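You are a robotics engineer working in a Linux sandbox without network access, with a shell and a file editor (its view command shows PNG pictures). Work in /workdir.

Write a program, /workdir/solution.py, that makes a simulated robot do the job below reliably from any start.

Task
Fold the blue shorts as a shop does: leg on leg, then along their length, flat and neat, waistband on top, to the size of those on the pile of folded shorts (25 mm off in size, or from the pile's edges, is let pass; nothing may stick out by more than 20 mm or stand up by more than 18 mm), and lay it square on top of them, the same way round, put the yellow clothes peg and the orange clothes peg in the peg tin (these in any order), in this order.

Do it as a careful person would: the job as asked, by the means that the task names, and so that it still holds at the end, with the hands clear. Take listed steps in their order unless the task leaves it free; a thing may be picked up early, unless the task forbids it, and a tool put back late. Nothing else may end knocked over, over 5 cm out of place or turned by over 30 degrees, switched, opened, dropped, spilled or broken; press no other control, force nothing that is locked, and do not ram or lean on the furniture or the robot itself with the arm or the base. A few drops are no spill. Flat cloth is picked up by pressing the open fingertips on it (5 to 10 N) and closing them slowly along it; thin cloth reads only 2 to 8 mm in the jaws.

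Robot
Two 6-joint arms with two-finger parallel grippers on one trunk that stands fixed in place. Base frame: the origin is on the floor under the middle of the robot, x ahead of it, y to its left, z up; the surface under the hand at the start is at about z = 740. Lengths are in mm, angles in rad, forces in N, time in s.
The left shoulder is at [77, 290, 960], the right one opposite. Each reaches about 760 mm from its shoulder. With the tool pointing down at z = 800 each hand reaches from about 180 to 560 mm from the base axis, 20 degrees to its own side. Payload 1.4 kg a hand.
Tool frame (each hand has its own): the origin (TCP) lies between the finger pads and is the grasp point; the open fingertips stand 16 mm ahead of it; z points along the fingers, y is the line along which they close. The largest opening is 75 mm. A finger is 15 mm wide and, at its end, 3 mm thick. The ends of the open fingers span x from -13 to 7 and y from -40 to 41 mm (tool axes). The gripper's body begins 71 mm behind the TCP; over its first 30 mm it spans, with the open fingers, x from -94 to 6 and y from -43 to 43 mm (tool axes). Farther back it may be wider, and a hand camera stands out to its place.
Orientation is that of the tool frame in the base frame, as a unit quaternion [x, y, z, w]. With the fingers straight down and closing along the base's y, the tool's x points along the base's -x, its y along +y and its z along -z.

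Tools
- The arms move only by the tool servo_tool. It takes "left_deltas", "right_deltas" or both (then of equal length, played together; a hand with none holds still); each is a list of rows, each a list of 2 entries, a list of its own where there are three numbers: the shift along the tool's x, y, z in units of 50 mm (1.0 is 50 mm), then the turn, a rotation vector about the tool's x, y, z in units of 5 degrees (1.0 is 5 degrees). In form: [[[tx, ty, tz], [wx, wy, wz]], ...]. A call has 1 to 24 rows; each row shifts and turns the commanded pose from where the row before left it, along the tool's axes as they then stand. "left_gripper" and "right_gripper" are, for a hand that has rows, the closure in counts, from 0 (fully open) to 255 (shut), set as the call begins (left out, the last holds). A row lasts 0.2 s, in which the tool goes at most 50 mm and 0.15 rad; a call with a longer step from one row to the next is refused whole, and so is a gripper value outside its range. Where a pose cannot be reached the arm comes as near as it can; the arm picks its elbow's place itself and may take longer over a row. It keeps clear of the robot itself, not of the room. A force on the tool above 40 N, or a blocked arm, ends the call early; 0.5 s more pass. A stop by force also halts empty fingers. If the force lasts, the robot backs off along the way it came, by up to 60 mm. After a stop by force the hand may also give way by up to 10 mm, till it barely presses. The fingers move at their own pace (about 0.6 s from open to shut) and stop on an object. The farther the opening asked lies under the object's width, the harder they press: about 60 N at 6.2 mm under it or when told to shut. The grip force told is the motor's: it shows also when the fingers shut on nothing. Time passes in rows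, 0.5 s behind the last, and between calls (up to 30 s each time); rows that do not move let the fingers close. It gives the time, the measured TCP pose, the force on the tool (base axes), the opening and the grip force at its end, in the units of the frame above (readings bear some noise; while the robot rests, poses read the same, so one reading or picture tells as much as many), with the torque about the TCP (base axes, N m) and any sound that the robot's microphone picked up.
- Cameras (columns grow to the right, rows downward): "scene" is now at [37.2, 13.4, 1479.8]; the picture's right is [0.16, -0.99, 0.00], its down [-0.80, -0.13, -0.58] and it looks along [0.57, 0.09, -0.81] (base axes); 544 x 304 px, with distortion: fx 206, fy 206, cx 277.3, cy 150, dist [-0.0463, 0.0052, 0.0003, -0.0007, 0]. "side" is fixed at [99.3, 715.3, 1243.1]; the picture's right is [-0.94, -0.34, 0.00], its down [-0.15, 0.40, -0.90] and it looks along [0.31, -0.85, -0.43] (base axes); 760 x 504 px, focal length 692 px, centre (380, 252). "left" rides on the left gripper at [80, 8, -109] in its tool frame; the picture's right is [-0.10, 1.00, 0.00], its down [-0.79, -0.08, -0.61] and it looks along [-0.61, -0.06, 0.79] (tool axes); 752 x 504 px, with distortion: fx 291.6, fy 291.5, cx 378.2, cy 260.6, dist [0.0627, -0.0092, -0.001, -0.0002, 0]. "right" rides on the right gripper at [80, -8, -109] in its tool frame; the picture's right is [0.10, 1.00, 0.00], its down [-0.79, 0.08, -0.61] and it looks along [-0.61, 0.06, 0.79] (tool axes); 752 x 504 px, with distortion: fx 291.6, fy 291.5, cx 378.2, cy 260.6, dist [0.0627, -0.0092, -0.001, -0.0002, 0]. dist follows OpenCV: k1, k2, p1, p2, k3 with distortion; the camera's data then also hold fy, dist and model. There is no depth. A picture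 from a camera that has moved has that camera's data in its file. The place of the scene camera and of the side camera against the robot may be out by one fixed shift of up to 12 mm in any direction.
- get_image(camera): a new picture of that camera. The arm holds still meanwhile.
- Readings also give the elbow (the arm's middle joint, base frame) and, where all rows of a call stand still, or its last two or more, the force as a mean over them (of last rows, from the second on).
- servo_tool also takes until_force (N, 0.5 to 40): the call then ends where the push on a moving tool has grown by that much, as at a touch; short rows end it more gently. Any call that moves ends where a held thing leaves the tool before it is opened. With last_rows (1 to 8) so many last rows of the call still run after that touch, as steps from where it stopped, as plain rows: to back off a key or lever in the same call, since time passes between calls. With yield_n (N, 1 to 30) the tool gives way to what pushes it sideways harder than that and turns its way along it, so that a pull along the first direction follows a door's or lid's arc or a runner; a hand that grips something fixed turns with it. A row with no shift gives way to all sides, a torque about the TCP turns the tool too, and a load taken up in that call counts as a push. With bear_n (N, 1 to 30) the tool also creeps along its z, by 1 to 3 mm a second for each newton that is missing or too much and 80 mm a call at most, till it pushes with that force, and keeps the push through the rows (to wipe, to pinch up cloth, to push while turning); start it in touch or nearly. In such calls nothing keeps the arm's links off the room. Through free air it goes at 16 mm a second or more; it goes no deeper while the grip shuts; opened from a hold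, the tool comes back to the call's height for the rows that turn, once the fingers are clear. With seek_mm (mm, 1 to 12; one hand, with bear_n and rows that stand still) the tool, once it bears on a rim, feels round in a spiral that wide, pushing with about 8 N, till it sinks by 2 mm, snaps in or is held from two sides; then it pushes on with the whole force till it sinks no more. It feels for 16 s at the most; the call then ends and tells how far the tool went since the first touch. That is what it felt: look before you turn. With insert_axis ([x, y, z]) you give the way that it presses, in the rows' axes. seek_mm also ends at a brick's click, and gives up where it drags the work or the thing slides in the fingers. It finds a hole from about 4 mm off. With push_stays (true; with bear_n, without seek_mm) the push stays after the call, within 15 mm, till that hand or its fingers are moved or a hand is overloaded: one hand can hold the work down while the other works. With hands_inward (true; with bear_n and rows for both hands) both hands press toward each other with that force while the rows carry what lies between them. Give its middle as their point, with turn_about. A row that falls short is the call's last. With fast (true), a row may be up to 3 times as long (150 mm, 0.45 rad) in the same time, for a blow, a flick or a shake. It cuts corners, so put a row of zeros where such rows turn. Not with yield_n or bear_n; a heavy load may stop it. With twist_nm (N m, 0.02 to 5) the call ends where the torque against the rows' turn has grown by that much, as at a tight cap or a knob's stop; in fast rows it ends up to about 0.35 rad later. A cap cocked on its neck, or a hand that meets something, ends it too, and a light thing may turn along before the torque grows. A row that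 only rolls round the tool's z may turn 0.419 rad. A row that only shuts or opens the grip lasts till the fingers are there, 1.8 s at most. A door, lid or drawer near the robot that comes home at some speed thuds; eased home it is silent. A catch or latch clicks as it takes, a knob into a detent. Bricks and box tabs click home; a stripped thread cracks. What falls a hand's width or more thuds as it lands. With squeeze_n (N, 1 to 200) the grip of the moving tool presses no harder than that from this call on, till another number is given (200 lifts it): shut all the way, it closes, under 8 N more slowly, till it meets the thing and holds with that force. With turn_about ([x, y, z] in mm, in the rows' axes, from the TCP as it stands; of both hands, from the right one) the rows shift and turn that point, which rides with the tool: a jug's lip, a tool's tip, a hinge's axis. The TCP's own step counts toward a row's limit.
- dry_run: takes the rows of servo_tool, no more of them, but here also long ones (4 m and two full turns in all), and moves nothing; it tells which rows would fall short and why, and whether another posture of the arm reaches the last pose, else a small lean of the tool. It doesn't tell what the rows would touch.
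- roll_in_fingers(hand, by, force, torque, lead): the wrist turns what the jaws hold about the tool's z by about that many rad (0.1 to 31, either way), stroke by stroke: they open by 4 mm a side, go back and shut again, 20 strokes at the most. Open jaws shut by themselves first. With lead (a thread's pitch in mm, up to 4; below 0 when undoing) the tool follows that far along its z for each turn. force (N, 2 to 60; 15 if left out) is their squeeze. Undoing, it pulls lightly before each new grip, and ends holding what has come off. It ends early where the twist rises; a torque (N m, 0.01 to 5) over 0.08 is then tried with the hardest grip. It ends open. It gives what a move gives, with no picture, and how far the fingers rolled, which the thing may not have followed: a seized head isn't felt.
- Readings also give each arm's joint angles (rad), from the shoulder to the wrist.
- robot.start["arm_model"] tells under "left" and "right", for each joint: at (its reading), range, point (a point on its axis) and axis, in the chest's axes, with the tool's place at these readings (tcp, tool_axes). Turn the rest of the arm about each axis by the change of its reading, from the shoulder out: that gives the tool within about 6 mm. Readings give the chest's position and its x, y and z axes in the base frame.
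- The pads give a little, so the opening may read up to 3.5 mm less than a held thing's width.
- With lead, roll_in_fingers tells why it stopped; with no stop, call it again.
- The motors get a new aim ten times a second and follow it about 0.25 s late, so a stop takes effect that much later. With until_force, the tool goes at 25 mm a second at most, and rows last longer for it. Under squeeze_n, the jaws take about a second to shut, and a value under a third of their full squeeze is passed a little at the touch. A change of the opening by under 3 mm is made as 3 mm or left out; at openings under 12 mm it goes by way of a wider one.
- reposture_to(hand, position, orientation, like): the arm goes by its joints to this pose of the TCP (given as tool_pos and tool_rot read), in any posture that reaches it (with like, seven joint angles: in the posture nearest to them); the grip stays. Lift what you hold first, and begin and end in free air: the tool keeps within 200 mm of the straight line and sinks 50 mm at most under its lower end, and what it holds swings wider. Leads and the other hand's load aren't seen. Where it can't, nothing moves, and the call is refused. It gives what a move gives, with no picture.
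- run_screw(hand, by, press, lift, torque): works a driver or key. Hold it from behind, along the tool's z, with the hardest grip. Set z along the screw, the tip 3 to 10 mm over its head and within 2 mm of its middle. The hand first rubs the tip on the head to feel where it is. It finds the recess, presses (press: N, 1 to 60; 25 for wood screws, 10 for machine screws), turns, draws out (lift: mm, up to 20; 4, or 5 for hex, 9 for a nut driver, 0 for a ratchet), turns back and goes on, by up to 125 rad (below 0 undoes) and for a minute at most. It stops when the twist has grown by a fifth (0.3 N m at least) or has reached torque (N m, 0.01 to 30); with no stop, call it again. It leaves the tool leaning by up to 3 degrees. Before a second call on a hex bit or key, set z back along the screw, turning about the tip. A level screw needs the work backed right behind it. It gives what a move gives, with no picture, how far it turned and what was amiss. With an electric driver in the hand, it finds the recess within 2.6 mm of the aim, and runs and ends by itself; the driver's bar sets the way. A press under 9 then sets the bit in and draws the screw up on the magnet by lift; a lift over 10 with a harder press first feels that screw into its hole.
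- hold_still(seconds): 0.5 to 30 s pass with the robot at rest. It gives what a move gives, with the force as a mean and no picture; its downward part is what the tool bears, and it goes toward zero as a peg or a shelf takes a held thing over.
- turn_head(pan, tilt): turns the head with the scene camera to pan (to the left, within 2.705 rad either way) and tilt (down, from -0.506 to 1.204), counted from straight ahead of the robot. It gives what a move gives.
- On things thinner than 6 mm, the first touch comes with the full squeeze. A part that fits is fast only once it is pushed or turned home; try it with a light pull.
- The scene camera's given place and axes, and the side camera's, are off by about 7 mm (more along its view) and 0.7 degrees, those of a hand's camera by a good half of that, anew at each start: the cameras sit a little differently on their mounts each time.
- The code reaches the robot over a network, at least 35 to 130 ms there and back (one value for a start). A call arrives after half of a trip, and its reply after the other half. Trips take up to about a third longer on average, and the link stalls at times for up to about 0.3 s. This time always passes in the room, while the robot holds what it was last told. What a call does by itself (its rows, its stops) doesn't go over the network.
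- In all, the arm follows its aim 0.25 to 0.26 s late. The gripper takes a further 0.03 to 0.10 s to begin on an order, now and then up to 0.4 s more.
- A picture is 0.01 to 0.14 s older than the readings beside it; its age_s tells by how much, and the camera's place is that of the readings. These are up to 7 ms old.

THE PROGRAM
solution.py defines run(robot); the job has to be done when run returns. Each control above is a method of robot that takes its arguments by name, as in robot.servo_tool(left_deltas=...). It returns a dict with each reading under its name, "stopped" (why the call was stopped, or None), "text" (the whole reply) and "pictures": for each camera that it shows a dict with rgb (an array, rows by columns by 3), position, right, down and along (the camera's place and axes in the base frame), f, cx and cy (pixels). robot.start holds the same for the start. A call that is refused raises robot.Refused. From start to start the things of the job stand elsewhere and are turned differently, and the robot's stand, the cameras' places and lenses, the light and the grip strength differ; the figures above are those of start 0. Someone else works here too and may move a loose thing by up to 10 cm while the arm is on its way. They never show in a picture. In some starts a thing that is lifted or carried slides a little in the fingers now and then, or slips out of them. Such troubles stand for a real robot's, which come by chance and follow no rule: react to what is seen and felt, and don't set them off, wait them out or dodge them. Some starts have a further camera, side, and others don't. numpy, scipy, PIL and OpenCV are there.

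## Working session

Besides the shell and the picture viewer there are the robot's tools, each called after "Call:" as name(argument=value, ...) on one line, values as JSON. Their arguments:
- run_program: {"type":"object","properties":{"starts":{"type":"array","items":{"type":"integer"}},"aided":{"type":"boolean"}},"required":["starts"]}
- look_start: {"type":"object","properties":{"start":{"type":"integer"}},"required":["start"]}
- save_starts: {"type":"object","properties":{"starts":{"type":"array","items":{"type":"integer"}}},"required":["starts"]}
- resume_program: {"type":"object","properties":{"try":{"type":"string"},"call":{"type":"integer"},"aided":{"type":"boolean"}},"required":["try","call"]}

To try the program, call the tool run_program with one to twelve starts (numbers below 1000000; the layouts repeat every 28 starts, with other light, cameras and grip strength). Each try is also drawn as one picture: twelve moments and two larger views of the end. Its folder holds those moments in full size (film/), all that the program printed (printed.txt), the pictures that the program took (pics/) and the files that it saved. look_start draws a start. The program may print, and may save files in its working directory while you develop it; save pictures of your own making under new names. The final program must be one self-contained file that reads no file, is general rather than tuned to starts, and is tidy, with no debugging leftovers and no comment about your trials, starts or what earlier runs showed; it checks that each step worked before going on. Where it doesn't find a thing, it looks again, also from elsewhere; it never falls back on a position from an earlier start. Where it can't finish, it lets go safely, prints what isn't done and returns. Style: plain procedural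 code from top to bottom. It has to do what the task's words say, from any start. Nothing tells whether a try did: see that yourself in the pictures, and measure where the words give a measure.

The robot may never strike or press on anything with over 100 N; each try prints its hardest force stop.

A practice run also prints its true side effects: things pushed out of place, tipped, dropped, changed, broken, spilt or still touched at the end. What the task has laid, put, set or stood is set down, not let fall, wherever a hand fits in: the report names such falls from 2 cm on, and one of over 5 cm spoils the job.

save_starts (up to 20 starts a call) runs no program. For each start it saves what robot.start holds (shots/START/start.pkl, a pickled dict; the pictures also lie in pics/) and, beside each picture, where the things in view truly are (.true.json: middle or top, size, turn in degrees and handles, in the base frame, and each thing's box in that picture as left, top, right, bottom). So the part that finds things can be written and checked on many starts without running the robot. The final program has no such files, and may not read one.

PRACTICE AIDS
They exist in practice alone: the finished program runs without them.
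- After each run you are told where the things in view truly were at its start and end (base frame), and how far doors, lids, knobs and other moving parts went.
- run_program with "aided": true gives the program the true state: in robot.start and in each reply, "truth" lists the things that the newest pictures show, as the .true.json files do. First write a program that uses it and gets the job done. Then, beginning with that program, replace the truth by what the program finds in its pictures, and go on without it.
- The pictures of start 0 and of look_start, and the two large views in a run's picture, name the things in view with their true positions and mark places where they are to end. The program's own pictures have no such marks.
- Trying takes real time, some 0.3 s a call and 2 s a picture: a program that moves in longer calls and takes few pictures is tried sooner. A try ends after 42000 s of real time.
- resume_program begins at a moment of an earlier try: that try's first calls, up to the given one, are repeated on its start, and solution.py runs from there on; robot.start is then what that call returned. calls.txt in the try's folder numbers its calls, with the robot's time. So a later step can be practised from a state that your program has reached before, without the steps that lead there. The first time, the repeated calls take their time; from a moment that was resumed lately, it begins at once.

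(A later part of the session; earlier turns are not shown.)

Call:
run_program(starts=[9,8,3,6,12,17,21,25,20,26,10,11], aided=true)

```text
start 9: the program ran to its end; ended at 145 s after 126 calls; force stops 0; side effects: none; picture: runs/013_start9/film.png
truly, at the start (base frame, mm): blue shorts middle [453.0, 210.0, 743.0], its own corners (two of the hem, then the upper outer ends) [[215.0, -107.0, 746.0], [215.0, 527.0, 746.0], [695.0, 408.0, 747.0], [694.0, 15.0, 750.0]], the middle of its top edge [695.0, 210.0, 743.0], 100% lying open; yellow clothes peg middle [256.0, -135.0, 748.0], turned -13.0 degrees; peg tin top [344.0, -357.0, 744.0], turned -104.0 degrees; orange clothes peg middle [363.0, -168.0, 748.0], turned 34.0 degrees; peg tin middle [344.0, -357.0, 765.0], turned -104.0 degrees; red stopper middle [343.0, -495.0, 785.0], turned -90.0 degrees; green stopper middle [395.0, -495.0, 785.0], turned -90.0 degrees; folded red shorts middle [614.0, -248.0, 764.0], turned -88.0 degrees; mustard lid middle [456.0, -495.0, 774.0], turned -90.0 degrees; folded beige shorts middle [607.0, -243.0, 748.0], turned -90.0 degrees; cruet post middle [515.0, -495.0, 806.0], turned -90.0 degrees
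truly, at the end (base frame, mm): blue shorts middle [600.0, -220.0, 782.0], its own corners (two of the hem, then the upper outer ends) [[685.0, -378.0, 778.0], [684.0, -374.0, 773.0], [749.0, -255.0, 781.0], [689.0, -208.0, 776.0]], the middle of its top edge [740.0, -73.0, 781.0], 31% lying open; yellow clothes peg middle [346.0, -384.0, 752.0], turned -6.0 degrees; peg tin top [353.0, -362.0, 744.0], turned -100.0 degrees; orange clothes peg middle [352.0, -358.0, 752.0], turned -1.0 degrees; red stopper middle [343.0, -495.0, 785.0], turned -90.0 degrees; green stopper middle [395.0, -495.0, 785.0], turned -90.0 degrees; mustard pot middle [335.0, -605.0, 762.0], turned -90.0 degrees; blue liner middle [335.0, -685.0, 767.0], turned -90.0 degrees; peg tin middle [353.0, -362.0, 765.0], turned -100.0 degrees; mustard lid middle [456.0, -495.0, 774.0], turned -90.0 degrees; cruet post middle [515.0, -495.0, 806.0], turned -90.0 degrees; gallery plate middle [475.0, -632.0, 748.0], turned -90.0 degrees

start 8: the program ran to its end; ended at 119 s after 110 calls; force stops 1, the hardest at 40 N; side effects: yellow clothes peg was let fall 4 cm into its place; picture: runs/013_start8/film.png
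truly, at the start (base frame, mm): blue shorts middle [403.0, 210.0, 743.0], its own corners (two of the hem, then the upper outer ends) [[165.0, -107.0, 746.0], [165.0, 527.0, 746.0], [645.0, 408.0, 747.0], [644.0, 15.0, 750.0]], the middle of its top edge [645.0, 210.0, 743.0], 100% lying open; yellow clothes peg middle [211.0, -161.0, 748.0], turned 6.0 degrees; peg tin top [229.0, -360.0, 744.0], turned -89.0 degrees; orange clothes peg middle [258.0, -270.0, 748.0], turned 8.0 degrees; peg tin middle [229.0, -360.0, 765.0], turned -89.0 degrees; folded red shorts middle [482.0, -279.0, 764.0], turned -91.0 degrees; folded beige shorts middle [476.0, -274.0, 748.0], turned -94.0 degrees; red stopper middle [293.0, -495.0, 785.0], turned -90.0 degrees; green stopper middle [345.0, -495.0, 785.0], turned -90.0 degrees; mustard lid middle [406.0, -495.0, 774.0], turned -90.0 degrees; cruet post middle [465.0, -495.0, 806.0], turned -90.0 degrees; mustard pot middle [285.0, -605.0, 762.0], turned -90.0 degrees
truly, at the end (base frame, mm): blue shorts middle [408.0, -313.0, 776.0], its own corners (two of the hem, then the upper outer ends) [[540.0, -443.0, 764.0], [519.0, -453.0, 756.0], [561.0, -304.0, 791.0], [574.0, -299.0, 781.0]], the middle of its top edge [486.0, -130.0, 785.0], 30% lying open; yellow clothes peg middle [197.0, -381.0, 752.0], turned 2.0 degrees; peg tin top [192.0, -376.0, 744.0], turned -87.0 degrees; orange clothes peg middle [254.0, -266.0, 748.0], turned 11.0 degrees; red stopper middle [293.0, -495.0, 785.0], turned -90.0 degrees; green stopper middle [345.0, -495.0, 785.0], turned -90.0 degrees; mustard pot middle [285.0, -605.0, 762.0], turned -90.0 degrees; peg tin middle [192.0, -376.0, 765.0], turned -87.0 degrees; mustard lid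 middle [406.0, -495.0, 774.0], turned -90.0 degrees; blue liner middle [285.0, -685.0, 767.0], turned -90.0 degrees; cruet post middle [465.0, -495.0, 806.0], turned -90.0 degrees; gallery plate middle [425.0, -632.0, 748.0], turned -90.0 degrees; folded red shorts middle [481.0, -279.0, 764.0], turned -91.0 degrees

start 3: the program ran to its end; ended at 136 s after 126 calls; force stops 0; side effects: none; picture: runs/013_start3/film.png
truly, at the start (base frame, mm): blue shorts middle [503.0, 210.0, 743.0], its own corners (two of the hem, then the upper outer ends) [[265.0, -107.0, 746.0], [265.0, 527.0, 746.0], [745.0, 408.0, 747.0], [744.0, 15.0, 750.0]], the middle of its top edge [745.0, 210.0, 743.0], 100% lying open; yellow clothes peg middle [245.0, -189.0, 748.0], turned 70.0 degrees; peg tin top [403.0, -329.0, 744.0], turned -86.0 degrees; orange clothes peg middle [386.0, -197.0, 748.0], turned 7.0 degrees; peg tin middle [403.0, -329.0, 765.0], turned -86.0 degrees; red stopper middle [393.0, -495.0, 785.0], turned -90.0 degrees; green stopper middle [445.0, -495.0, 785.0], turned -90.0 degrees; folded red shorts middle [640.0, -256.0, 764.0], turned -87.0 degrees; folded beige shorts middle [633.0, -250.0, 748.0], turned -90.0 degrees; mustard lid middle [506.0, -495.0, 774.0], turned -90.0 degrees; cruet post middle [565.0, -495.0, 806.0], turned -90.0 degrees; mustard pot middle [385.0, -605.0, 762.0], turned -90.0 degrees
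truly, at the end (base frame, mm): blue shorts middle [648.0, -221.0, 784.0], its own corners (two of the hem, then the upper outer ends) [[740.0, -377.0, 753.0], [735.0, -360.0, 769.0], [772.0, -272.0, 774.0], [705.0, -281.0, 781.0]], the middle of its top edge [712.0, -102.0, 773.0], 28% lying open; yellow clothes peg middle [417.0, -333.0, 752.0], turned -2.0 degrees; peg tin top [415.0, -328.0, 744.0], turned -87.0 degrees; orange clothes peg middle [417.0, -314.0, 753.0], turned -1.0 degrees; red stopper middle [393.0, -495.0, 785.0], turned -90.0 degrees; green stopper middle [445.0, -495.0, 785.0], turned -90.0 degrees; mustard pot middle [385.0, -605.0, 762.0], turned -90.0 degrees; blue liner middle [385.0, -685.0, 767.0], turned -90.0 degrees; mustard lid middle [506.0, -495.0, 774.0], turned -90.0 degrees; peg tin middle [415.0, -328.0, 765.0], turned -87.0 degrees; cruet post middle [565.0, -495.0, 806.0], turned -90.0 degrees; gallery plate middle [525.0, -632.0, 748.0], turned -90.0 degrees

start 6: the program ran to its end; ended at 135 s after 126 calls; force stops 0; side effects: none; picture: runs/013_start6/film.png
truly, at the start (base frame, mm): blue shorts middle [553.0, 210.0, 743.0], its own corners (two of the hem, then the upper outer ends) [[315.0, -107.0, 746.0], [315.0, 527.0, 746.0], [795.0, 408.0, 747.0], [794.0, 15.0, 750.0]], the middle of its top edge [795.0, 210.0, 743.0], 100% lying open; yellow clothes peg middle [296.0, -163.0, 748.0], turned 95.0 degrees; peg tin top [358.0, -329.0, 744.0], turned -77.0 degrees; orange clothes peg middle [389.0, -164.0, 748.0], turned 31.0 degrees; peg tin middle [358.0, -329.0, 765.0], turned -77.0 degrees; red stopper middle [443.0, -495.0, 785.0], turned -90.0 degrees; folded red shorts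 middle [622.0, -274.0, 764.0], turned -87.0 degrees; folded beige shorts middle [615.0, -268.0, 748.0], turned -90.0 degrees; green stopper middle [495.0, -495.0, 785.0], turned -90.0 degrees; mustard lid middle [556.0, -495.0, 774.0], turned -90.0 degrees; cruet post middle [615.0, -495.0, 806.0], turned -90.0 degrees; mustard pot middle [435.0, -605.0, 762.0], turned -90.0 degrees
truly, at the end (base frame, mm): blue shorts middle [620.0, -247.0, 778.0], its own corners (two of the hem, then the upper outer ends) [[704.0, -404.0, 745.0], [686.0, -414.0, 741.0], [755.0, -297.0, 758.0], [712.0, -227.0, 759.0]], the middle of its top edge [758.0, -113.0, 768.0], 31% lying open; yellow clothes peg middle [363.0, -343.0, 752.0], turned 176.0 degrees; peg tin top [365.0, -333.0, 744.0], turned -80.0 degrees; orange clothes peg middle [360.0, -321.0, 752.0], turned -2.0 degrees; red stopper middle [443.0, -495.0, 785.0], turned -90.0 degrees; mustard pot middle [435.0, -605.0, 762.0], turned -90.0 degrees; peg tin middle [365.0, -333.0, 765.0], turned -80.0 degrees; green stopper middle [495.0, -495.0, 785.0], turned -90.0 degrees; blue liner middle [435.0, -685.0, 767.0], turned -90.0 degrees; mustard lid middle [556.0, -495.0, 774.0], turned -90.0 degrees; cruet post middle [615.0, -495.0, 806.0], turned -90.0 degrees

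start 12: the program ran to its end; ended at 135 s after 126 calls; force stops 0; side effects: none; picture: runs/013_start12/film.png
truly, at the start (base frame, mm): blue shorts middle [553.0, 210.0, 743.0], its own corners (two of the hem, then the upper outer ends) [[315.0, -107.0, 746.0], [315.0, 527.0, 746.0], [795.0, 408.0, 747.0], [794.0, 15.0, 750.0]], the middle of its top edge [795.0, 210.0, 743.0], 100% lying open; yellow clothes peg middle [371.0, -149.0, 748.0], turned 10.0 degrees; peg tin top [377.0, -335.0, 744.0], turned -98.0 degrees; orange clothes peg middle [354.0, -221.0, 748.0], turned -1.0 degrees; peg tin middle [377.0, -335.0, 765.0], turned -98.0 degrees; folded red shorts middle [598.0, -293.0, 764.0], turned -87.0 degrees; folded beige shorts middle [592.0, -288.0, 748.0], turned -90.0 degrees; red stopper middle [443.0, -495.0, 785.0], turned -90.0 degrees; green stopper middle [495.0, -495.0, 785.0], turned -90.0 degrees; mustard lid middle [556.0, -495.0, 774.0], turned -90.0 degrees; cruet post middle [615.0, -495.0, 806.0], turned -90.0 degrees
truly, at the end (base frame, mm): blue shorts middle [594.0, -270.0, 779.0], its own corners (two of the hem, then the upper outer ends) [[662.0, -446.0, 741.0], [663.0, -420.0, 748.0], [729.0, -303.0, 772.0], [690.0, -293.0, 771.0]], the middle of its top edge [730.0, -126.0, 758.0], 31% lying open; yellow clothes peg middle [357.0, -342.0, 752.0], turned -6.0 degrees; peg tin top [363.0, -340.0, 744.0], turned -100.0 degrees; orange clothes peg middle [361.0, -323.0, 753.0], turned -3.0 degrees; red stopper middle [443.0, -495.0, 785.0], turned -90.0 degrees; mustard pot middle [435.0, -605.0, 762.0], turned -90.0 degrees; peg tin middle [363.0, -340.0, 765.0], turned -100.0 degrees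; green stopper middle [495.0, -495.0, 785.0], turned -90.0 degrees; blue liner middle [435.0, -685.0, 767.0], turned -90.0 degrees; mustard lid middle [556.0, -495.0, 774.0], turned -90.0 degrees

start 17: the program ran to its end; ended at 149 s after 131 calls; force stops 0; side effects: yellow clothes peg was let fall 4 cm into its place; picture: runs/013_start17/film.png
truly, at the start (base frame, mm): blue shorts middle [503.0, 210.0, 743.0], its own corners (two of the hem, then the upper outer ends) [[265.0, -107.0, 746.0], [265.0, 527.0, 746.0], [745.0, 408.0, 747.0], [744.0, 15.0, 750.0]], the middle of its top edge [745.0, 210.0, 743.0], 100% lying open; yellow clothes peg middle [293.0, -154.0, 748.0], turned 13.0 degrees; peg tin top [338.0, -357.0, 744.0], turned -105.0 degrees; orange clothes peg middle [361.0, -244.0, 748.0], turned -18.0 degrees; peg tin middle [338.0, -357.0, 765.0], turned -105.0 degrees; red stopper middle [393.0, -495.0, 785.0], turned -90.0 degrees; green stopper middle [445.0, -495.0, 785.0], turned -90.0 degrees; folded red shorts middle [622.0, -278.0, 764.0], turned -87.0 degrees; mustard lid middle [506.0, -495.0, 774.0], turned -90.0 degrees; folded beige shorts middle [616.0, -273.0, 748.0], turned -90.0 degrees; cruet post middle [565.0, -495.0, 806.0], turned -90.0 degrees; mustard pot middle [385.0, -605.0, 762.0], turned -90.0 degrees
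truly, at the end (base frame, mm): blue shorts middle [625.0, -257.0, 786.0], its own corners (two of the hem, then the upper outer ends) [[723.0, -407.0, 741.0], [698.0, -338.0, 776.0], [737.0, -315.0, 814.0], [681.0, -301.0, 777.0]], the middle of its top edge [697.0, -150.0, 773.0], 28% lying open; yellow clothes peg middle [309.0, -152.0, 748.0], turned 26.0 degrees; peg tin top [357.0, -360.0, 744.0], turned -113.0 degrees; orange clothes peg middle [350.0, -356.0, 752.0], turned 5.0 degrees; red stopper middle [393.0, -495.0, 785.0], turned -90.0 degrees; mustard pot middle [385.0, -605.0, 762.0], turned -90.0 degrees; green stopper middle [445.0, -495.0, 785.0], turned -90.0 degrees; peg tin middle [357.0, -360.0, 765.0], turned -113.0 degrees; blue liner middle [385.0, -685.0, 767.0], turned -90.0 degrees; mustard lid middle [506.0, -495.0, 774.0], turned -90.0 degrees; cruet post middle [565.0, -495.0, 806.0], turned -90.0 degrees; gallery plate middle [525.0, -632.0, 748.0], turned -90.0 degrees

start 21: the program ran to its end; ended at 132 s after 126 calls; force stops 0; side effects: none; picture: runs/013_start21/film.png
truly, at the start (base frame, mm): blue shorts middle [553.0, 210.0, 743.0], its own corners (two of the hem, then the upper outer ends) [[315.0, -107.0, 746.0], [315.0, 527.0, 746.0], [795.0, 408.0, 747.0], [794.0, 15.0, 750.0]], the middle of its top edge [795.0, 210.0, 743.0], 100% lying open; yellow clothes peg middle [351.0, -143.0, 748.0], turned 14.0 degrees; peg tin top [353.0, -331.0, 744.0], turned -83.0 degrees; orange clothes peg middle [392.0, -205.0, 748.0], turned -17.0 degrees; peg tin middle [353.0, -331.0, 765.0], turned -83.0 degrees; folded red shorts middle [611.0, -267.0, 764.0], turned -88.0 degrees; red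 stopper middle [443.0, -495.0, 785.0], turned -90.0 degrees; folded beige shorts middle [604.0, -262.0, 748.0], turned -90.0 degrees; green stopper middle [495.0, -495.0, 785.0], turned -90.0 degrees; mustard lid middle [556.0, -495.0, 774.0], turned -90.0 degrees; cruet post middle [615.0, -495.0, 806.0], turned -90.0 degrees; mustard pot middle [435.0, -605.0, 762.0], turned -90.0 degrees
truly, at the end (base frame, mm): blue shorts middle [609.0, -239.0, 783.0], its own corners (two of the hem, then the upper outer ends) [[706.0, -391.0, 763.0], [694.0, -393.0, 756.0], [745.0, -278.0, 764.0], [665.0, -264.0, 777.0]], the middle of its top edge [719.0, -117.0, 773.0], 29% lying open; yellow clothes peg middle [354.0, -346.0, 752.0], turned -2.0 degrees; peg tin top [360.0, -338.0, 744.0], turned -83.0 degrees; orange clothes peg middle [358.0, -322.0, 753.0], turned 0.0 degrees; red stopper middle [443.0, -495.0, 785.0], turned -90.0 degrees; peg tin middle [360.0, -338.0, 765.0], turned -83.0 degrees; mustard pot middle [435.0, -605.0, 762.0], turned -90.0 degrees; green stopper middle [495.0, -495.0, 785.0], turned -90.0 degrees; blue liner middle [435.0, -685.0, 767.0], turned -90.0 degrees; mustard lid middle [556.0, -495.0, 774.0], turned -90.0 degrees; cruet post middle [615.0, -495.0, 806.0], turned -90.0 degrees

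start 25: the program ran to its end; ended at 140 s after 126 calls; force stops 0; side effects: none; picture: runs/013_start25/film.png
truly, at the start (base frame, mm): blue shorts middle [503.0, 310.0, 743.0], its own corners (two of the hem, then the upper outer ends) [[265.0, -7.0, 746.0], [265.0, 627.0, 746.0], [745.0, 508.0, 747.0], [744.0, 115.0, 750.0]], the middle of its top edge [745.0, 310.0, 743.0], 100% lying open; yellow clothes peg middle [426.0, -88.0, 748.0], turned -3.0 degrees; peg tin top [365.0, -240.0, 744.0], turned -115.0 degrees; orange clothes peg middle [291.0, -36.0, 748.0], turned 1.0 degrees; peg tin middle [365.0, -240.0, 765.0], turned -115.0 degrees; red stopper middle [393.0, -395.0, 785.0], turned -90.0 degrees; green stopper middle [445.0, -395.0, 785.0], turned -90.0 degrees; folded red shorts middle [630.0, -174.0, 764.0], turned -86.0 degrees; folded beige shorts middle [623.0, -169.0, 748.0], turned -89.0 degrees; mustard lid middle [506.0, -395.0, 774.0], turned -90.0 degrees; cruet post middle [565.0, -395.0, 806.0], turned -90.0 degrees
truly, at the end (base frame, mm): blue shorts middle [640.0, -151.0, 780.0], its own corners (two of the hem, then the upper outer ends) [[713.0, -324.0, 780.0], [718.0, -319.0, 769.0], [767.0, -212.0, 782.0], [778.0, -188.0, 742.0]], the middle of its top edge [781.0, -26.0, 768.0], 30% lying open; yellow clothes peg middle [372.0, -254.0, 752.0], turned -5.0 degrees; peg tin top [376.0, -243.0, 744.0], turned -117.0 degrees; orange clothes peg middle [377.0, -233.0, 753.0], turned 2.0 degrees; mustard pot middle [385.0, -505.0, 762.0], turned -90.0 degrees; blue liner middle [385.0, -585.0, 767.0], turned -90.0 degrees; red stopper middle [393.0, -395.0, 785.0], turned -90.0 degrees;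 green stopper middle [445.0, -395.0, 785.0], turned -90.0 degrees; mustard lid middle [506.0, -395.0, 774.0], turned -90.0 degrees; gallery plate middle [525.0, -532.0, 748.0], turned -90.0 degrees; peg tin middle [376.0, -243.0, 765.0], turned -117.0 degrees; cruet post middle [564.0, -395.0, 806.0], turned -92.0 degrees; cruet base middle [500.0, -740.0, 768.0], turned -90.0 degrees

start 20: the program ran to its end; ended at 131 s after 122 calls; force stops 0; side effects: none; picture: runs/013_start20/film.png
truly, at the start (base frame, mm): blue shorts middle [503.0, 260.0, 743.0], its own corners (two of the hem, then the upper outer ends) [[265.0, -57.0, 746.0], [265.0, 577.0, 746.0], [745.0, 458.0, 747.0], [744.0, 65.0, 750.0]], the middle of its top edge [745.0, 260.0, 743.0], 100% lying open; yellow clothes peg middle [321.0, -96.0, 748.0], turned 6.0 degrees; peg tin top [335.0, -281.0, 744.0], turned -58.0 degrees; orange clothes peg middle [406.0, -152.0, 748.0], turned -1.0 degrees; peg tin middle [335.0, -281.0, 765.0], turned -58.0 degrees; red stopper middle [393.0, -445.0, 785.0], turned -90.0 degrees; green stopper middle [445.0, -445.0, 785.0], turned -90.0 degrees; mustard lid middle [506.0, -445.0, 774.0], turned -90.0 degrees; folded red shorts middle [662.0, -234.0, 764.0], turned -95.0 degrees; folded beige shorts middle [656.0, -228.0, 748.0], turned -97.0 degrees; cruet post middle [565.0, -445.0, 806.0], turned -90.0 degrees
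truly, at the end (base frame, mm): blue shorts middle [642.0, -198.0, 782.0], its own corners (two of the hem, then the upper outer ends) [[750.0, -349.0, 776.0], [739.0, -349.0, 771.0], [782.0, -246.0, 787.0], [782.0, -227.0, 773.0]], the middle of its top edge [769.0, -60.0, 767.0], 29% lying open; yellow clothes peg middle [333.0, -295.0, 752.0], turned -9.0 degrees; peg tin top [344.0, -289.0, 744.0], turned -62.0 degrees; orange clothes peg middle [344.0, -273.0, 753.0], turned -6.0 degrees; red stopper middle [393.0, -445.0, 785.0], turned -90.0 degrees; mustard pot middle [385.0, -555.0, 762.0], turned -90.0 degrees; blue liner middle [385.0, -635.0, 767.0], turned -90.0 degrees; green stopper middle [445.0, -445.0, 785.0], turned -90.0 degrees; peg tin middle [344.0, -289.0, 765.0], turned -62.0 degrees; mustard lid middle [506.0, -445.0, 774.0], turned -90.0 degrees; cruet post middle [565.0, -445.0, 806.0], turned -90.0 degrees; gallery plate middle [525.0, -582.0, 748.0], turned -90.0 degrees

start 26: the program ran to its end; ended at 137 s after 125 calls; force stops 0; side effects: none; picture: runs/013_start26/film.png
truly, at the start (base frame, mm): blue shorts middle [553.0, 160.0, 743.0], its own corners (two of the hem, then the upper outer ends) [[315.0, -157.0, 746.0], [315.0, 477.0, 746.0], [795.0, 358.0, 747.0], [794.0, -35.0, 750.0]], the middle of its top edge [795.0, 160.0, 743.0], 100% lying open; yellow clothes peg middle [354.0, -192.0, 748.0], turned 18.0 degrees; peg tin top [383.0, -371.0, 744.0], turned -91.0 degrees; orange clothes peg middle [316.0, -262.0, 748.0], turned -164.0 degrees; peg tin middle [383.0, -371.0, 765.0], turned -91.0 degrees; red stopper middle [443.0, -545.0, 785.0], turned -90.0 degrees; folded red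 shorts middle [614.0, -321.0, 764.0], turned -91.0 degrees; folded beige shorts middle [608.0, -315.0, 748.0], turned -93.0 degrees; green stopper middle [495.0, -545.0, 785.0], turned -90.0 degrees; mustard lid middle [556.0, -545.0, 774.0], turned -90.0 degrees
truly, at the end (base frame, mm): blue shorts middle [618.0, -293.0, 783.0], its own corners (two of the hem, then the upper outer ends) [[694.0, -467.0, 761.0], [689.0, -437.0, 773.0], [752.0, -343.0, 782.0], [682.0, -326.0, 774.0]], the middle of its top edge [753.0, -153.0, 782.0], 31% lying open; yellow clothes peg middle [387.0, -388.0, 752.0], turned -5.0 degrees; peg tin top [394.0, -379.0, 744.0], turned -93.0 degrees; orange clothes peg middle [394.0, -366.0, 753.0], turned 177.0 degrees; red stopper middle [443.0, -545.0, 785.0], turned -90.0 degrees; peg tin middle [394.0, -379.0, 765.0], turned -93.0 degrees; mustard pot middle [435.0, -655.0, 762.0], turned -90.0 degrees; green stopper middle [495.0, -545.0, 785.0], turned -90.0 degrees; blue liner middle [435.0, -735.0, 767.0], turned -90.0 degrees; mustard lid middle [556.0, -545.0, 774.0], turned -90.0 degrees; cruet post middle [615.0, -545.0, 806.0], turned -90.0 degrees

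start 10: the program ran to its end; ended at 174 s after 144 calls; force stops 0; side effects: none; picture: runs/013_start10/film.png
truly, at the start (base frame, mm): blue shorts middle [553.0, 160.0, 743.0], its own corners (two of the hem, then the upper outer ends) [[315.0, -157.0, 746.0], [315.0, 477.0, 746.0], [795.0, 358.0, 747.0], [794.0, -35.0, 750.0]], the middle of its top edge [795.0, 160.0, 743.0], 100% lying open; yellow clothes peg middle [377.0, -183.0, 748.0], turned 7.0 degrees; peg tin top [443.0, -288.0, 744.0], turned -108.0 degrees; orange clothes peg middle [320.0, -256.0, 748.0], turned 3.0 degrees; peg tin middle [443.0, -288.0, 765.0], turned -108.0 degrees; red stopper middle [443.0, -545.0, 785.0], turned -90.0 degrees; green stopper middle [495.0, -545.0, 785.0], turned -90.0 degrees; folded red shorts middle [683.0, -305.0, 764.0], turned -87.0 degrees; folded beige shorts middle [677.0, -300.0, 748.0], turned -89.0 degrees; mustard lid middle [556.0, -545.0, 774.0], turned -90.0 degrees
truly, at the end (base frame, mm): blue shorts middle [673.0, -213.0, 781.0], its own corners (two of the hem, then the upper outer ends) [[659.0, -225.0, 773.0], [694.0, -425.0, 777.0], [809.0, -308.0, 774.0], [817.0, -101.0, 741.0]], the middle of its top edge [803.0, -116.0, 782.0], 35% lying open; yellow clothes peg middle [441.0, -299.0, 752.0], turned -2.0 degrees; peg tin top [447.0, -290.0, 744.0], turned -110.0 degrees; orange clothes peg middle [443.0, -277.0, 753.0], turned 6.0 degrees; red stopper middle [443.0, -545.0, 785.0], turned -90.0 degrees; mustard pot middle [435.0, -655.0, 762.0], turned -90.0 degrees; green stopper middle [495.0, -545.0, 785.0], turned -90.0 degrees; blue liner middle [435.0, -735.0, 767.0], turned -90.0 degrees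; mustard lid middle [556.0, -545.0, 774.0], turned -90.0 degrees; peg tin middle [447.0, -290.0, 765.0], turned -110.0 degrees

start 11: the program ran to its end; ended at 138 s after 122 calls; force stops 0; side effects: none; picture: runs/013_start11/film.png
truly, at the start (base frame, mm): blue shorts middle [553.0, 160.0, 743.0], its own corners (two of the hem, then the upper outer ends) [[315.0, -157.0, 746.0], [315.0, 477.0, 746.0], [795.0, 358.0, 747.0], [794.0, -35.0, 750.0]], the middle of its top edge [795.0, 160.0, 743.0], 100% lying open; yellow clothes peg middle [382.0, -192.0, 748.0], turned -15.0 degrees; peg tin top [405.0, -388.0, 744.0], turned -102.0 degrees; orange clothes peg middle [402.0, -269.0, 748.0], turned 25.0 degrees; peg tin middle [405.0, -388.0, 765.0], turned -102.0 degrees; red stopper middle [443.0, -545.0, 785.0], turned -90.0 degrees; green stopper middle [495.0, -545.0, 785.0], turned -90.0 degrees; folded red shorts middle [659.0, -338.0, 764.0], turned -93.0 degrees; folded beige shorts middle [653.0, -332.0, 748.0], turned -95.0 degrees; mustard lid middle [556.0, -545.0, 774.0], turned -90.0 degrees; cruet post middle [615.0, -545.0, 806.0], turned -90.0 degrees; mustard pot middle [435.0, -655.0, 762.0], turned -90.0 degrees
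truly, at the end (base frame, mm): blue shorts middle [656.0, -310.0, 786.0], its own corners (two of the hem, then the upper outer ends) [[702.0, -499.0, 775.0], [682.0, -462.0, 773.0], [775.0, -375.0, 774.0], [667.0, -360.0, 781.0]], the middle of its top edge [732.0, -187.0, 773.0], 27% lying open; yellow clothes peg middle [408.0, -398.0, 752.0], turned 3.0 degrees; peg tin top [413.0, -396.0, 744.0], turned -103.0 degrees; orange clothes peg middle [411.0, -378.0, 753.0], turned 10.0 degrees; red stopper middle [443.0, -545.0, 785.0], turned -90.0 degrees; peg tin middle [413.0, -396.0, 765.0], turned -103.0 degrees; green stopper middle [495.0, -545.0, 785.0], turned -90.0 degrees; mustard pot middle [435.0, -655.0, 762.0], turned -90.0 degrees; blue liner middle [435.0, -735.0, 767.0], turned -90.0 degrees; mustard lid middle [556.0, -545.0, 774.0], turned -90.0 degrees; cruet post middle [615.0, -545.0, 806.0], turned -90.0 degrees
```

```bash
cd /workdir; S="9 8 3 6 12 17 21 25 20 26 10 11"; for s in $S; do grep SWING runs/013_start$s/log.txt | nl -w1 | sed "s/^/$s./; s/\tSWING//; s/\. / /g; s/\.\]/]/g; s/  */ /g"; done | sort -k4,4 -k2,3 | cut -c1-120
```

```text
8.1 (100, 45, 'b') hem [ 27 -35] waist [136 114] 102 z [741 741 752 745] w 8.2 6.7 far 280
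25.4 (160, 35, 'b') hem [70 71] waist [49 -9] 48 z [778 773 773 784] w 6.6 5.1 far 100
9.1 (160, 35, 'b') hem [66 32] waist [61 1] 86 z [773 773 773 776] w 6.4 6.4 far 100
12.5 (160, 50, 'b') hem [ 9 -9] waist [69 11] 61 z [741 742 741 773] w 5.9 7.0 far 195
17.5 (160, 50, 'b') hem [26 5] waist [ 89 -11] 16 z [742 789 742 784] w 3.2 4.0 far 180
21.5 (160, 50, 'b') hem [33 13] waist [ 22 -12] 27 z [741 747 777 804] w 6.2 3.6 far 195
25.5 (160, 50, 'b') hem [50 24] waist [71 1] 32 z [741 741 741 750] w 6.6 5.1 far 240
3.5 (160, 50, 'b') hem [27 25] waist [50 -0] 13 z [742 758 774 795] w 6.0 6.0 far 180
6.5 (160, 50, 'b') hem [ 15 -10] waist [143 32] 153 z [741 744 748 768] w 5.9 8.6 far 185
9.5 (160, 50, 'b') hem [24 -3] waist [138 2] 97 z [741 748 743 779] w 5.0 4.8 far 210
10.4 (160, 60, 'b') hem [-113 25] waist [105 -19] 107 z [779 774 773 746] w 4.8 2.7 far 95
12.1 (160, 60, 'b') hem [58 40] waist [167 19] 114 z [774 773 765 776] w 6.3 7.3 far 100
25.1 (160, 85, 'b') hem [65 53] waist [164 50] 147 z [771 773 754 776] w 7.0 5.9 far 100
20.4 (220, 35, 'b') hem [101 65] waist [131 67] 145 z [751 769 741 776] w 6.6 6.6 far 130
3.1 (220, 35, 'b') hem [8 6] waist [ 33 -15] 23 z [775 792 773 781] w 6.2 6.2 far 130
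11.4 (220, 60, 'b') hem [9 3] waist [155 54] 129 z [773 773 777 781] w 4.6 5.2 far 80
17.1 (220, 60, 'b') hem [16 -4] waist [133 -2] 63 z [776 781 747 779] w 5.0 6.1 far 130
20.1 (220, 85, 'b') hem [84 57] waist [138 147] 127 z [762 773 774 754] w 7.0 7.0 far 130
9.2 (220, 85, 'b') hem [ 24 -31] waist [118 137] 119 z [774 776 784 765] w 6.0 6.2 far 130
26.4 (280, 35, 'b') hem [68 48] waist [142 137] 140 z [741 773 753 741] w 8.0 4.5 far 145
6.1 (280, 35, 'b') hem [109 43] waist [169 59] 143 z [742 747 746 775] w 6.6 8.6 far 160
21.1 (280, 60, 'b') hem [111 38] waist [148 86] 122 z [741 741 747 741] w 6.6 5.7 far 160
26.1 (280, 85, 'b') hem [64 34] waist [77 58] 60 z [919 918 881 847] w 8.4 5.9 far 145
3.2 (280, 85, 'b') hem [41 44] waist [126 135] 134 z [741 771 762 742] w 6.2 6.0 far 160
10.1 (160, 35, 'f') hem [-156 53] waist [ 0 -100] 55 z [743 776 774 752] w 4.9 3.1 far 95
6.2 (160, 35, 'f') hem [101 57] waist [83 23] 131 z [772 774 773 778] w 6.6 8.6 far 100
21.2 (160, 60, 'f') hem [100 63] waist [114 27] 144 z [773 773 773 779] w 6.5 5.3 far 100
26.2 (160, 85, 'f') hem [89 78] waist [173 47] 139 z [741 774 746 780] w 8.0 5.6 far 100
3.3 (160, 85, 'f') hem [115 96] waist [172 113] 172 z [743 773 779 775] w 6.2 6.0 far 100
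11.1 (220, 35, 'f') hem [ 14 -22] waist [ 6 -35] -19 z [774 782 773 781] w 6.1 6.4 far 80
12.2 (220, 35, 'f') hem [20 14] waist [ 23 -24] 73 z [774 783 773 785] w 6.3 7.3 far 130
10.5 (220, 60, 'f') hem [-6 19] waist [137 157] 150 z [773 775 774 741] w 4.4 2.7 far 95
11.5 (220, 60, 'f') hem [75 59] waist [151 40] 97 z [773 773 775 783] w 4.3 5.2 far 80
20.5 (220, 60, 'f') hem [73 44] waist [100 77] 48 z [770 773 774 773] w 6.6 6.2 far 150
25.2 (220, 60, 'f') hem [98 67] waist [51 -6] 46 z [741 755 773 784] w 6.6 5.5 far 130
26.5 (220, 60, 'f') hem [52 68] waist [141 40] 99 z [741 749 741 781] w 7.7 3.8 far 145
10.2 (220, 85, 'f') hem [-32 5] waist [142 190] 160 z [774 776 776 741] w 4.8 2.9 far 95
6.3 (220, 85, 'f') hem [98 70] waist [157 60] 167 z [747 741 746 777] w 6.2 8.6 far 130
17.2 (280, 35, 'f') hem [69 53] waist [170 55] 129 z [742 773 759 779] w 4.7 5.0 far 160
20.2 (280, 60, 'f') hem [69 41] waist [108 99] 75 z [772 773 782 774] w 6.6 6.6 far 150
9.3 (280, 60, 'f') hem [76 47] waist [151 124] 129 z [743 741 757 741] w 6.0 6.2 far 160
11.2 (280, 85, 'f') hem [-27 -43] waist [168 102] 69 z [774 779 777 776] w 4.9 6.1 far 80
12.3 (280, 85, 'f') hem [36 28] waist [166 79] 168 z [741 741 750 775] w 5.9 7.0 far 160
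17.3 (160, 35, 'h') hem [ 9 -15] waist [123 -11] 68 z [775 791 773 781] w 4.7 4.3 far 100
20.3 (160, 60, 'h') hem [71 52] waist [83 22] 123 z [774 774 773 776] w 6.6 6.6 far 100
9.4 (160, 60, 'h') hem [85 49] waist [92 18] 124 z [774 773 773 776] w 5.8 6.0 far 100
11.3 (160, 85, 'h') hem [67 38] waist [156 98] 150 z [773 773 773 775] w 4.6 6.1 far 80
12.4 (160, 85, 'h') hem [103 85] waist [165 35] 142 z [741 760 749 777] w 5.9 7.0 far 100
21.3 (220, 35, 'h') hem [-13 -5] waist [ -7 -42] 43 z [777 802 774 794] w 6.4 4.3 far 130
26.3 (220, 60, 'h') hem [72 51] waist [50 -2] 59 z [741 774 773 784] w 8.0 5.2 far 130
3.4 (220, 60, 'h') hem [10 8] waist [35 -4] 73 z [776 784 773 783] w 6.2 6.0 far 130
17.4 (220, 85, 'h') hem [60 24] waist [140 15] 75 z [758 781 747 781] w 3.2 4.0 far 130
25.3 (280, 35, 'h') hem [114 92] waist [54 1] 9 z [741 741 774 785] w 6.6 5.5 far 160
10.3 (280, 60, 'h') hem [-16 88] waist [173 228] 182 z [777 776 742 742] w 4.8 2.9 far 95
6.4 (280, 60, 'h') hem [116 89] waist [181 88] 173 z [742 741 748 746] w 6.2 8.6 far 160
21.4 (280, 85, 'h') hem [135 104] waist [190 117] 175 z [742 741 747 745] w 6.3 3.9 far 160
```

```bash
cd /workdir; S="9 8 3 6 12 17 21 25 20 26 10 11"; for s in $S; do echo "== $s"; grep -E "^close|retry|SINGLE|truth|STOP|!!|Error|REP|^pat|^down|^V" runs/013_start$s/log.txt | cut -c1-150 | sed -e 's/   truth top/T/' -e 's/corners//' -e 's/Fz=[-0-9.]* //g' -e 's/\(pat.*\) t=.*/\1/' -e 's/t=[0-9.]* | //' -e 's/np.float64//g' | sed '1d' | tr '\n' ';' | sed 's/  */ /g; s/, /,/g'; echo; done
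```

```text
== 9
close l [240 501 733] d=[6 7 6] w=3.0;T 765.0 [[213,-112,742],[229,-99,761],[681,20,757],[691,14,748]] neck [682,205,752];close2 l [423 174 744] d=[15 -9 22] w=7.0 | r [425 -33 745] d=[10 12 23] w=6.8;V {'left': (25.37820574080963),'right': (230.97233644506485)};T 1083.0 [[428,-82,859],[399,-72,873],[475,52,814],[459,43,791]] neck [487,221,830];down l [ 502 -120 785] d=[7 4 0] w=5.0 | r [ 514 -328 780] d=[13 1 19] w=4.8; REP top 815.0 [[205,290,779],[204,286,773],[273,168,782],[215,120,776],[271,-12,782]]; REP top 805.0 [[205,290,779],[204,286,773],[273,168,782],[215,120,776],[271,-12,782]];pat 12 25 top 799.0;pat 12 130 top 800.0;pat 12 235 top 801.0;pat 250 30 top 800.0; REP top 801.0 [[205,290,778],[204,286,773],[273,169,781],[215,120,776],[271,-12,781]];
== 8
T 757.0 [[237,-95,744],[248,533,741],[722,407,745],[713,20,749]] neck [720,211,742];close l [270 507 743] d=[11 4 16] w=4.2;T 765.0 [[235,-100,743],[269,-103,758],[719,38,754],[714,19,748]] neck [712,213,746];close2 l [461 185 748] d=[29 -6 26] w=8.8 | r [446 -26 748] d=[ 9 10 26] w=7.1;V {'left': (26.028076021046164),'right': (235.06633671452005)};T 1059.0 [[427,-85,859],[412,-91,889],[488,54,793],[464,43,783]] neck [466,229,807];down l [ 380 -155 790] d=[ 13 -11 36] w=8.4 | r [ 379 -355 782] d=[12 -3 13] w=6.9; REP top 807.0 [[209,303,766],[186,313,774],[296,163,785],[299,172,770],[277,-20,781]]; !! right hand out of reach,approached as far as the arm can: row 3 (row 3: joint 3 at its end (1 is at the shoulder); short by 14.0 mm and 0.0 rad; REP top 807.0 [[211,303,767],[186,313,773],[296,162,785],[299,171,769],[277,-21,777]];pat 12 25 top 804.0;pat 12 130 top 802.0;pat 12 235 top 805.0;pat 250 30 top 806.0; REP top 806.0 [[210,303,767],[186,313,774],[296,162,785],[299,171,770],[277,-21,775]];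 STOP stopped in row 2 (right hand): the force on the tool passed its limit at 40 N (the readings are from after the stop); the commanded pose is no;
== 3
close l [291 497 742] d=[ 7 2 15] w=3.4;T 772.0 [[264,-115,742],[309,-98,772],[728,20,756],[740,15,748]] neck [731,205,753];close2 l [479 174 748] d=[24 -8 26] w=6.8 | r [473 -38 750] d=[ 8 7 28] w=7.3;V {'left': (26.061385611280244),'right': (236.1058569366151)};T 1061.0 [[469,-102,844],[451,-79,850],[537,5,825],[521,-1,799]] neck [514,181,797];down l [ 531 -136 800] d=[29 -5 50] w=6.2 | r [ 552 -346 798] d=[25 -5 42] w=6.0; REP top 825.0 [[226,291,755],[228,270,771],[257,195,786],[202,188,781],[222,12,773]]; REP top 821.0 [[225,289,754],[227,269,770],[257,194,784],[199,187,780],[219,11,773]];pat 12 25 top 821.0;pat 12 130 top 821.0;pat 12 235 top 821.0;pat 250 30 top 815.0; REP top 813.0 [[232,284,753],[228,266,769],[269,180,774],[202,186,781],[218,7,773]];
== 6
close l [345 498 745] d=[14 -1 18] w=3.9;T 768.0 [[314,-110,742],[340,-120,761],[788,13,758],[792,14,747]] neck [786,198,759];close2 l [540 177 752] d=[32 -8 30] w=7.0 | r [529 -32 749] d=[12 13 27] w=9.0;V {'left': (24.557625370152603),'right': (232.0350721454043)};T 1070.0 [[524,-89,859],[501,-92,870],[571,22,816],[547,38,791]] neck [599,197,825];down l [ 509 -147 790] d=[14 3 13] w=5.9 | r [ 524 -358 782] d=[10 -1 20] w=8.6; REP top 806.0 [[213,292,746],[195,301,741],[270,187,759],[230,116,759],[284,5,772]]; REP top 806.0 [[214,292,746],[195,301,741],[271,188,758],[231,115,759],[285,5,770]];pat 12 25 top 802.0;pat 12 130 top 801.0;pat 12 235 top 803.0;pat 250 30 top 800.0; REP top 803.0 [[214,292,745],[195,301,741],[270,187,758],[231,115,759],[283,4,768]];
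== 12
close l [345 498 745] d=[11 2 18] w=3.8;T 773.0 [[313,-118,742],[328,-107,772],[775,31,754],[789,15,749]] neck [778,206,754];close2 l [521 177 748] d=[20 -4 26] w=7.0 | r [530 -37 751] d=[15 13 29] w=7.7;V {'left': (23.726588920327877),'right': (235.5808168934947)};T 1068.0 [[520,-110,868],[499,-92,876],[577,30,819],[529,15,791]] neck [560,197,810];down l [ 485 -167 792] d=[16 0 20] w=5.9 | r [ 503 -381 786] d=[17 -2 24] w=7.0; REP top 804.0 [[193,314,741],[197,287,749],[268,175,773],[228,163,773],[278,-1,758]]; REP top 797.0 [[194,314,741],[197,287,748],[269,174,772],[229,162,771],[278,-1,758]];pat 12 25 top 796.0;pat 12 130 top 796.0;pat 12 235 top 796.0;pat 250 30 top 796.0; REP top 796.0 [[194,314,741],[197,288,748],[269,174,772],[229,162,771],[279,-1,758]];
== 17
close l [283 493 743] d=[ 0 -6 16] w=2.2;T 784.0 [[263,-122,742],[289,-78,770],[703,20,765],[736,21,749]] neck [709,187,770];close2 l [471 174 746] d=[24 -4 24] w=3.6 | r [473 -40 749] d=[ 9 6 27] w=7.2;retry l [479 173 746] d=[32 -6 30] w=5.8 | r [473 -40 749] d=[10 6 27] w=6.8;V {'left': (25.18188744260537),'right': (236.20798272489142)};T 1069.0 [[452,-95,834],[408,-33,847],[525,10,842],[501,19,795]] neck [498,183,815];down l [ 510 -152 792] d=[21 1 27] w=3.2 | r [ 530 -367 788] d=[18 -4 26] w=3.6; REP top 823.0 [[231,293,741],[212,222,777],[246,204,817],[195,186,778],[225,39,773]]; !! left hand out of reach,approached as far as the arm can: row 1 (row 1: the arm can't take that pose from this posture; short by 0.0 mm and 0.07; REP top 823.0 [[232,293,741],[211,221,776],[248,204,814],[194,186,778],[224,39,773]];pat 12 25 top 824.0;pat 12 130 top 824.0;pat 12 235 top 825.0;pat 250 30 top 818.0; REP top 825.0 [[233,292,741],[211,221,776],[251,200,814],[196,184,777],[220,34,773]]; STOP stopped in row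 5 (right hand): the held thing left the tool; the commanded pose is now the measured one;
== 21
close l [344 499 745] d=[12 1 18] w=3.3;T 770.0 [[317,-122,742],[354,-117,769],[774,20,757],[789,24,748]] neck [773,204,762];close2 l [525 177 750] d=[ 26 -10 28] w=7.2 | r [526 -38 750] d=[10 9 28] w=7.9;V {'left': (26.69080100743895),'right': (239.3145572878)};T 1068.0 [[492,-91,847],[465,-80,866],[551,27,809],[516,34,783]] neck [579,190,818];down l [ 500 -142 789] d=[14 1 14] w=6.2 | r [ 518 -357 791] d=[19 -2 27] w=3.5; REP top 826.0 [[228,286,763],[216,286,756],[245,176,775],[192,156,777],[252,26,785]]; REP top 826.0 [[229,285,763],[217,286,756],[246,176,774],[193,156,777],[252,26,785]];pat 12 25 top 826.0;pat 12 130 top 826.0;pat 12 235 top 827.0;pat 250 30 top 815.0; REP top 816.0 [[229,285,763],[217,286,756],[272,173,764],[193,156,777],[252,11,773]];
== 25
close l [285 597 746] d=[ 6 6 19] w=3.5;T 774.0 [[265,-14,742],[271,-5,774],[722,106,754],[741,119,748]] neck [730,294,764];close2 l [476 281 749] d=[23 -3 27] w=7.4 | r [475 68 753] d=[11 12 31] w=6.2;V {'left': (24.318401232707792),'right': (235.12093243257016)};T 1062.0 [[461,11,849],[441,21,842],[543,123,811],[500,138,775]] neck [530,303,805];down l [519 -56 800] d=[29 -7 52] w=7.0 | r [ 535 -258 789] d=[15 2 25] w=4.7; REP top 800.0 [[210,314,781],[216,309,769],[271,206,783],[285,183,742],[300,21,770]]; REP top 800.0 [[210,313,780],[216,308,769],[273,205,782],[285,182,741],[298,20,768]];pat 12 25 top 799.0;pat 12 130 top 800.0;pat 12 235 top 800.0;pat 250 30 top 798.0; REP top 799.0 [[211,313,780],[216,308,769],[273,205,782],[285,182,742],[299,20,768]];
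== 20
close l [292 548 747] d=[ 8 5 20] w=6.6;T 773.0 [[267,-63,742],[292,-65,773],[729,59,756],[741,71,748]] neck [730,249,761];close2 l [485 232 749] d=[31 -3 27] w=7.8 | r [478 17 750] d=[11 11 28] w=7.4;V {'left': (24.75191161190037),'right': (237.63962289121062)};T 1065.0 [[477,-41,844],[451,-34,849],[542,74,818],[524,85,794]] neck [534,258,822];down l [573 -94 797] d=[13 -2 27] w=6.6 | r [ 561 -306 795] d=[23 -2 36] w=7.0; REP top 831.0 [[236,264,776],[226,264,771],[267,157,785],[257,140,773],[230,-23,760]]; REP top 812.0 [[236,264,776],[225,265,771],[263,158,787],[257,140,774],[230,-24,761]];pat 12 25 top 807.0;pat 12 130 top 807.0;pat 12 235 top 806.0; REP top 806.0 [[236,264,776],[225,265,771],[259,159,787],[257,140,773],[230,-24,767]];
== 26
close l [343 447 747] d=[13 0 20] w=8.0;T 775.0 [[322,-177,742],[333,-157,775],[775,-17,755],[790,-26,748]] neck [770,165,751];close2 l [523 122 752] d=[24 -8 30] w=10.1 | r [529 -93 747] d=[ 7 8 25] w=6.3;V {'left': (25.54009145742487),'right': (238.25539488626578)};T 1069.0 [[504,-155,859],[489,-138,867],[557,-29,815],[522,-31,790]] neck [537,153,808]; !! left hand out of reach,approached as far as the arm can: row 2 (row 2: the arm is stretched; short by 7.0 mm and 0.017 rad); STOP stopped in row 4 (right hand): the arm was blocked; the commanded pose is now the measured one;down l [ 511 -196 801] d=[12 -8 38] w=8.0 | r [ 513 -403 783] d=[30 -2 24] w=3.8; REP top 809.0 [[220,302,760],[216,272,773],[276,178,781],[207,161,774],[274,-11,785]]; REP top 809.0 [[220,302,761],[216,272,773],[277,177,781],[207,160,774],[274,-11,785]];pat 12 25 top 809.0;pat 12 130 top 808.0;pat 12 235 top 808.0;pat 250 30 top 803.0; REP top 805.0 [[221,302,761],[216,272,773],[277,177,782],[207,161,774],[275,-12,782]];
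== 10
close l [338 449 743] d=[ 5 0 16] w=0.0;T 756.0 [[315,-158,744],[325,480,742],[795,359,745],[794,-36,749]] neck [795,160,742];close l [347 450 743] d=[ 7 3 16] w=3.6;T 765.0 [[317,-177,742],[341,-174,761],[784,-19,754],[790,-36,748]] neck [776,158,748];close2 l [517 119 747] d=[18 -8 25] w=7.1 | r [519 -98 743] d=[ 3 8 21] w=3.4;retry l [517 119 747] d=[18 -8 25] w=7.0 | r [526 -96 742] d=[ 9 9 26] w=3.7;retry l [517 119 747] d=[18 -8 25] w=7.0 | r [530 -95 742] d=[14 10 32] w=3.1;retry l [517 119 747] d=[18 -8 25] w=7.0 | r [534 -94 741] d=[18 11 37] w=3.1;V {'left': (23.756518801693787),'right': (235.33308417095668)};T 1084.0 [[416,61,741],[520,-138,900],[580,-34,818],[567,66,741]] neck [591,156,811]; !! left hand out of reach,approached as far as the arm can: row 5 (row 5: the arm is stretched; short by 6.0 mm and 0.035 rad);down l [ 571 -182 796] d=[22 -1 15] w=4.4 | r [ 576 -387 774] d=[-1 5 4] w=2.7; REP top 817.0 [[119,76,773],[143,277,776],[263,168,774],[282,-38,741],[268,-23,782]]; REP top 812.0 [[119,76,773],[143,278,777],[264,167,774],[283,-38,741],[268,-24,782]];pat 12 25 top 812.0;pat 12 130 top 809.0;pat 12 235 top 810.0; REP top 809.0 [[119,76,773],[143,278,777],[264,167,774],[283,-38,741],[268,-24,782]];
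== 11
close l [345 447 747] d=[15 -2 20] w=8.1;T 778.0 [[324,-178,742],[360,-146,778],[776,-14,754],[790,-29,749]] neck [774,164,748];close2 l [523 120 755] d=[ 22 -11 33] w=7.0 | r [526 -94 748] d=[ 4 8 26] w=6.4;V {'left': (28.17703494450167),'right': (239.76368950728818)};T 1066.0 [[513,-159,865],[488,-128,860],[591,-34,822],[578,-48,798]] neck [583,137,804]; !! left hand out of reach,approached as far as the arm can: row 5 (row 5: the arm is stretched; short by 8.0 mm and 0.035 rad); !! left hand out of reach,approached as far as the arm can: row 1 (row 1: the arm is stretched; short by 8.0 mm and 0.035 rad);down l [ 565 -210 812] d=[33 1 64] w=4.3 | r [ 552 -417 783] d=[12 5 21] w=5.2; REP top 823.0 [[189,316,775],[168,281,773],[256,188,775],[149,180,781],[206,4,773]]; REP top 823.0 [[190,316,775],[168,280,773],[255,187,775],[148,179,781],[203,3,773]];pat 12 25 top 822.0;pat 12 130 top 826.0;pat 12 235 top 825.0; REP top 825.0 [[190,316,775],[168,280,773],[256,188,774],[148,179,781],[203,3,773]];
```

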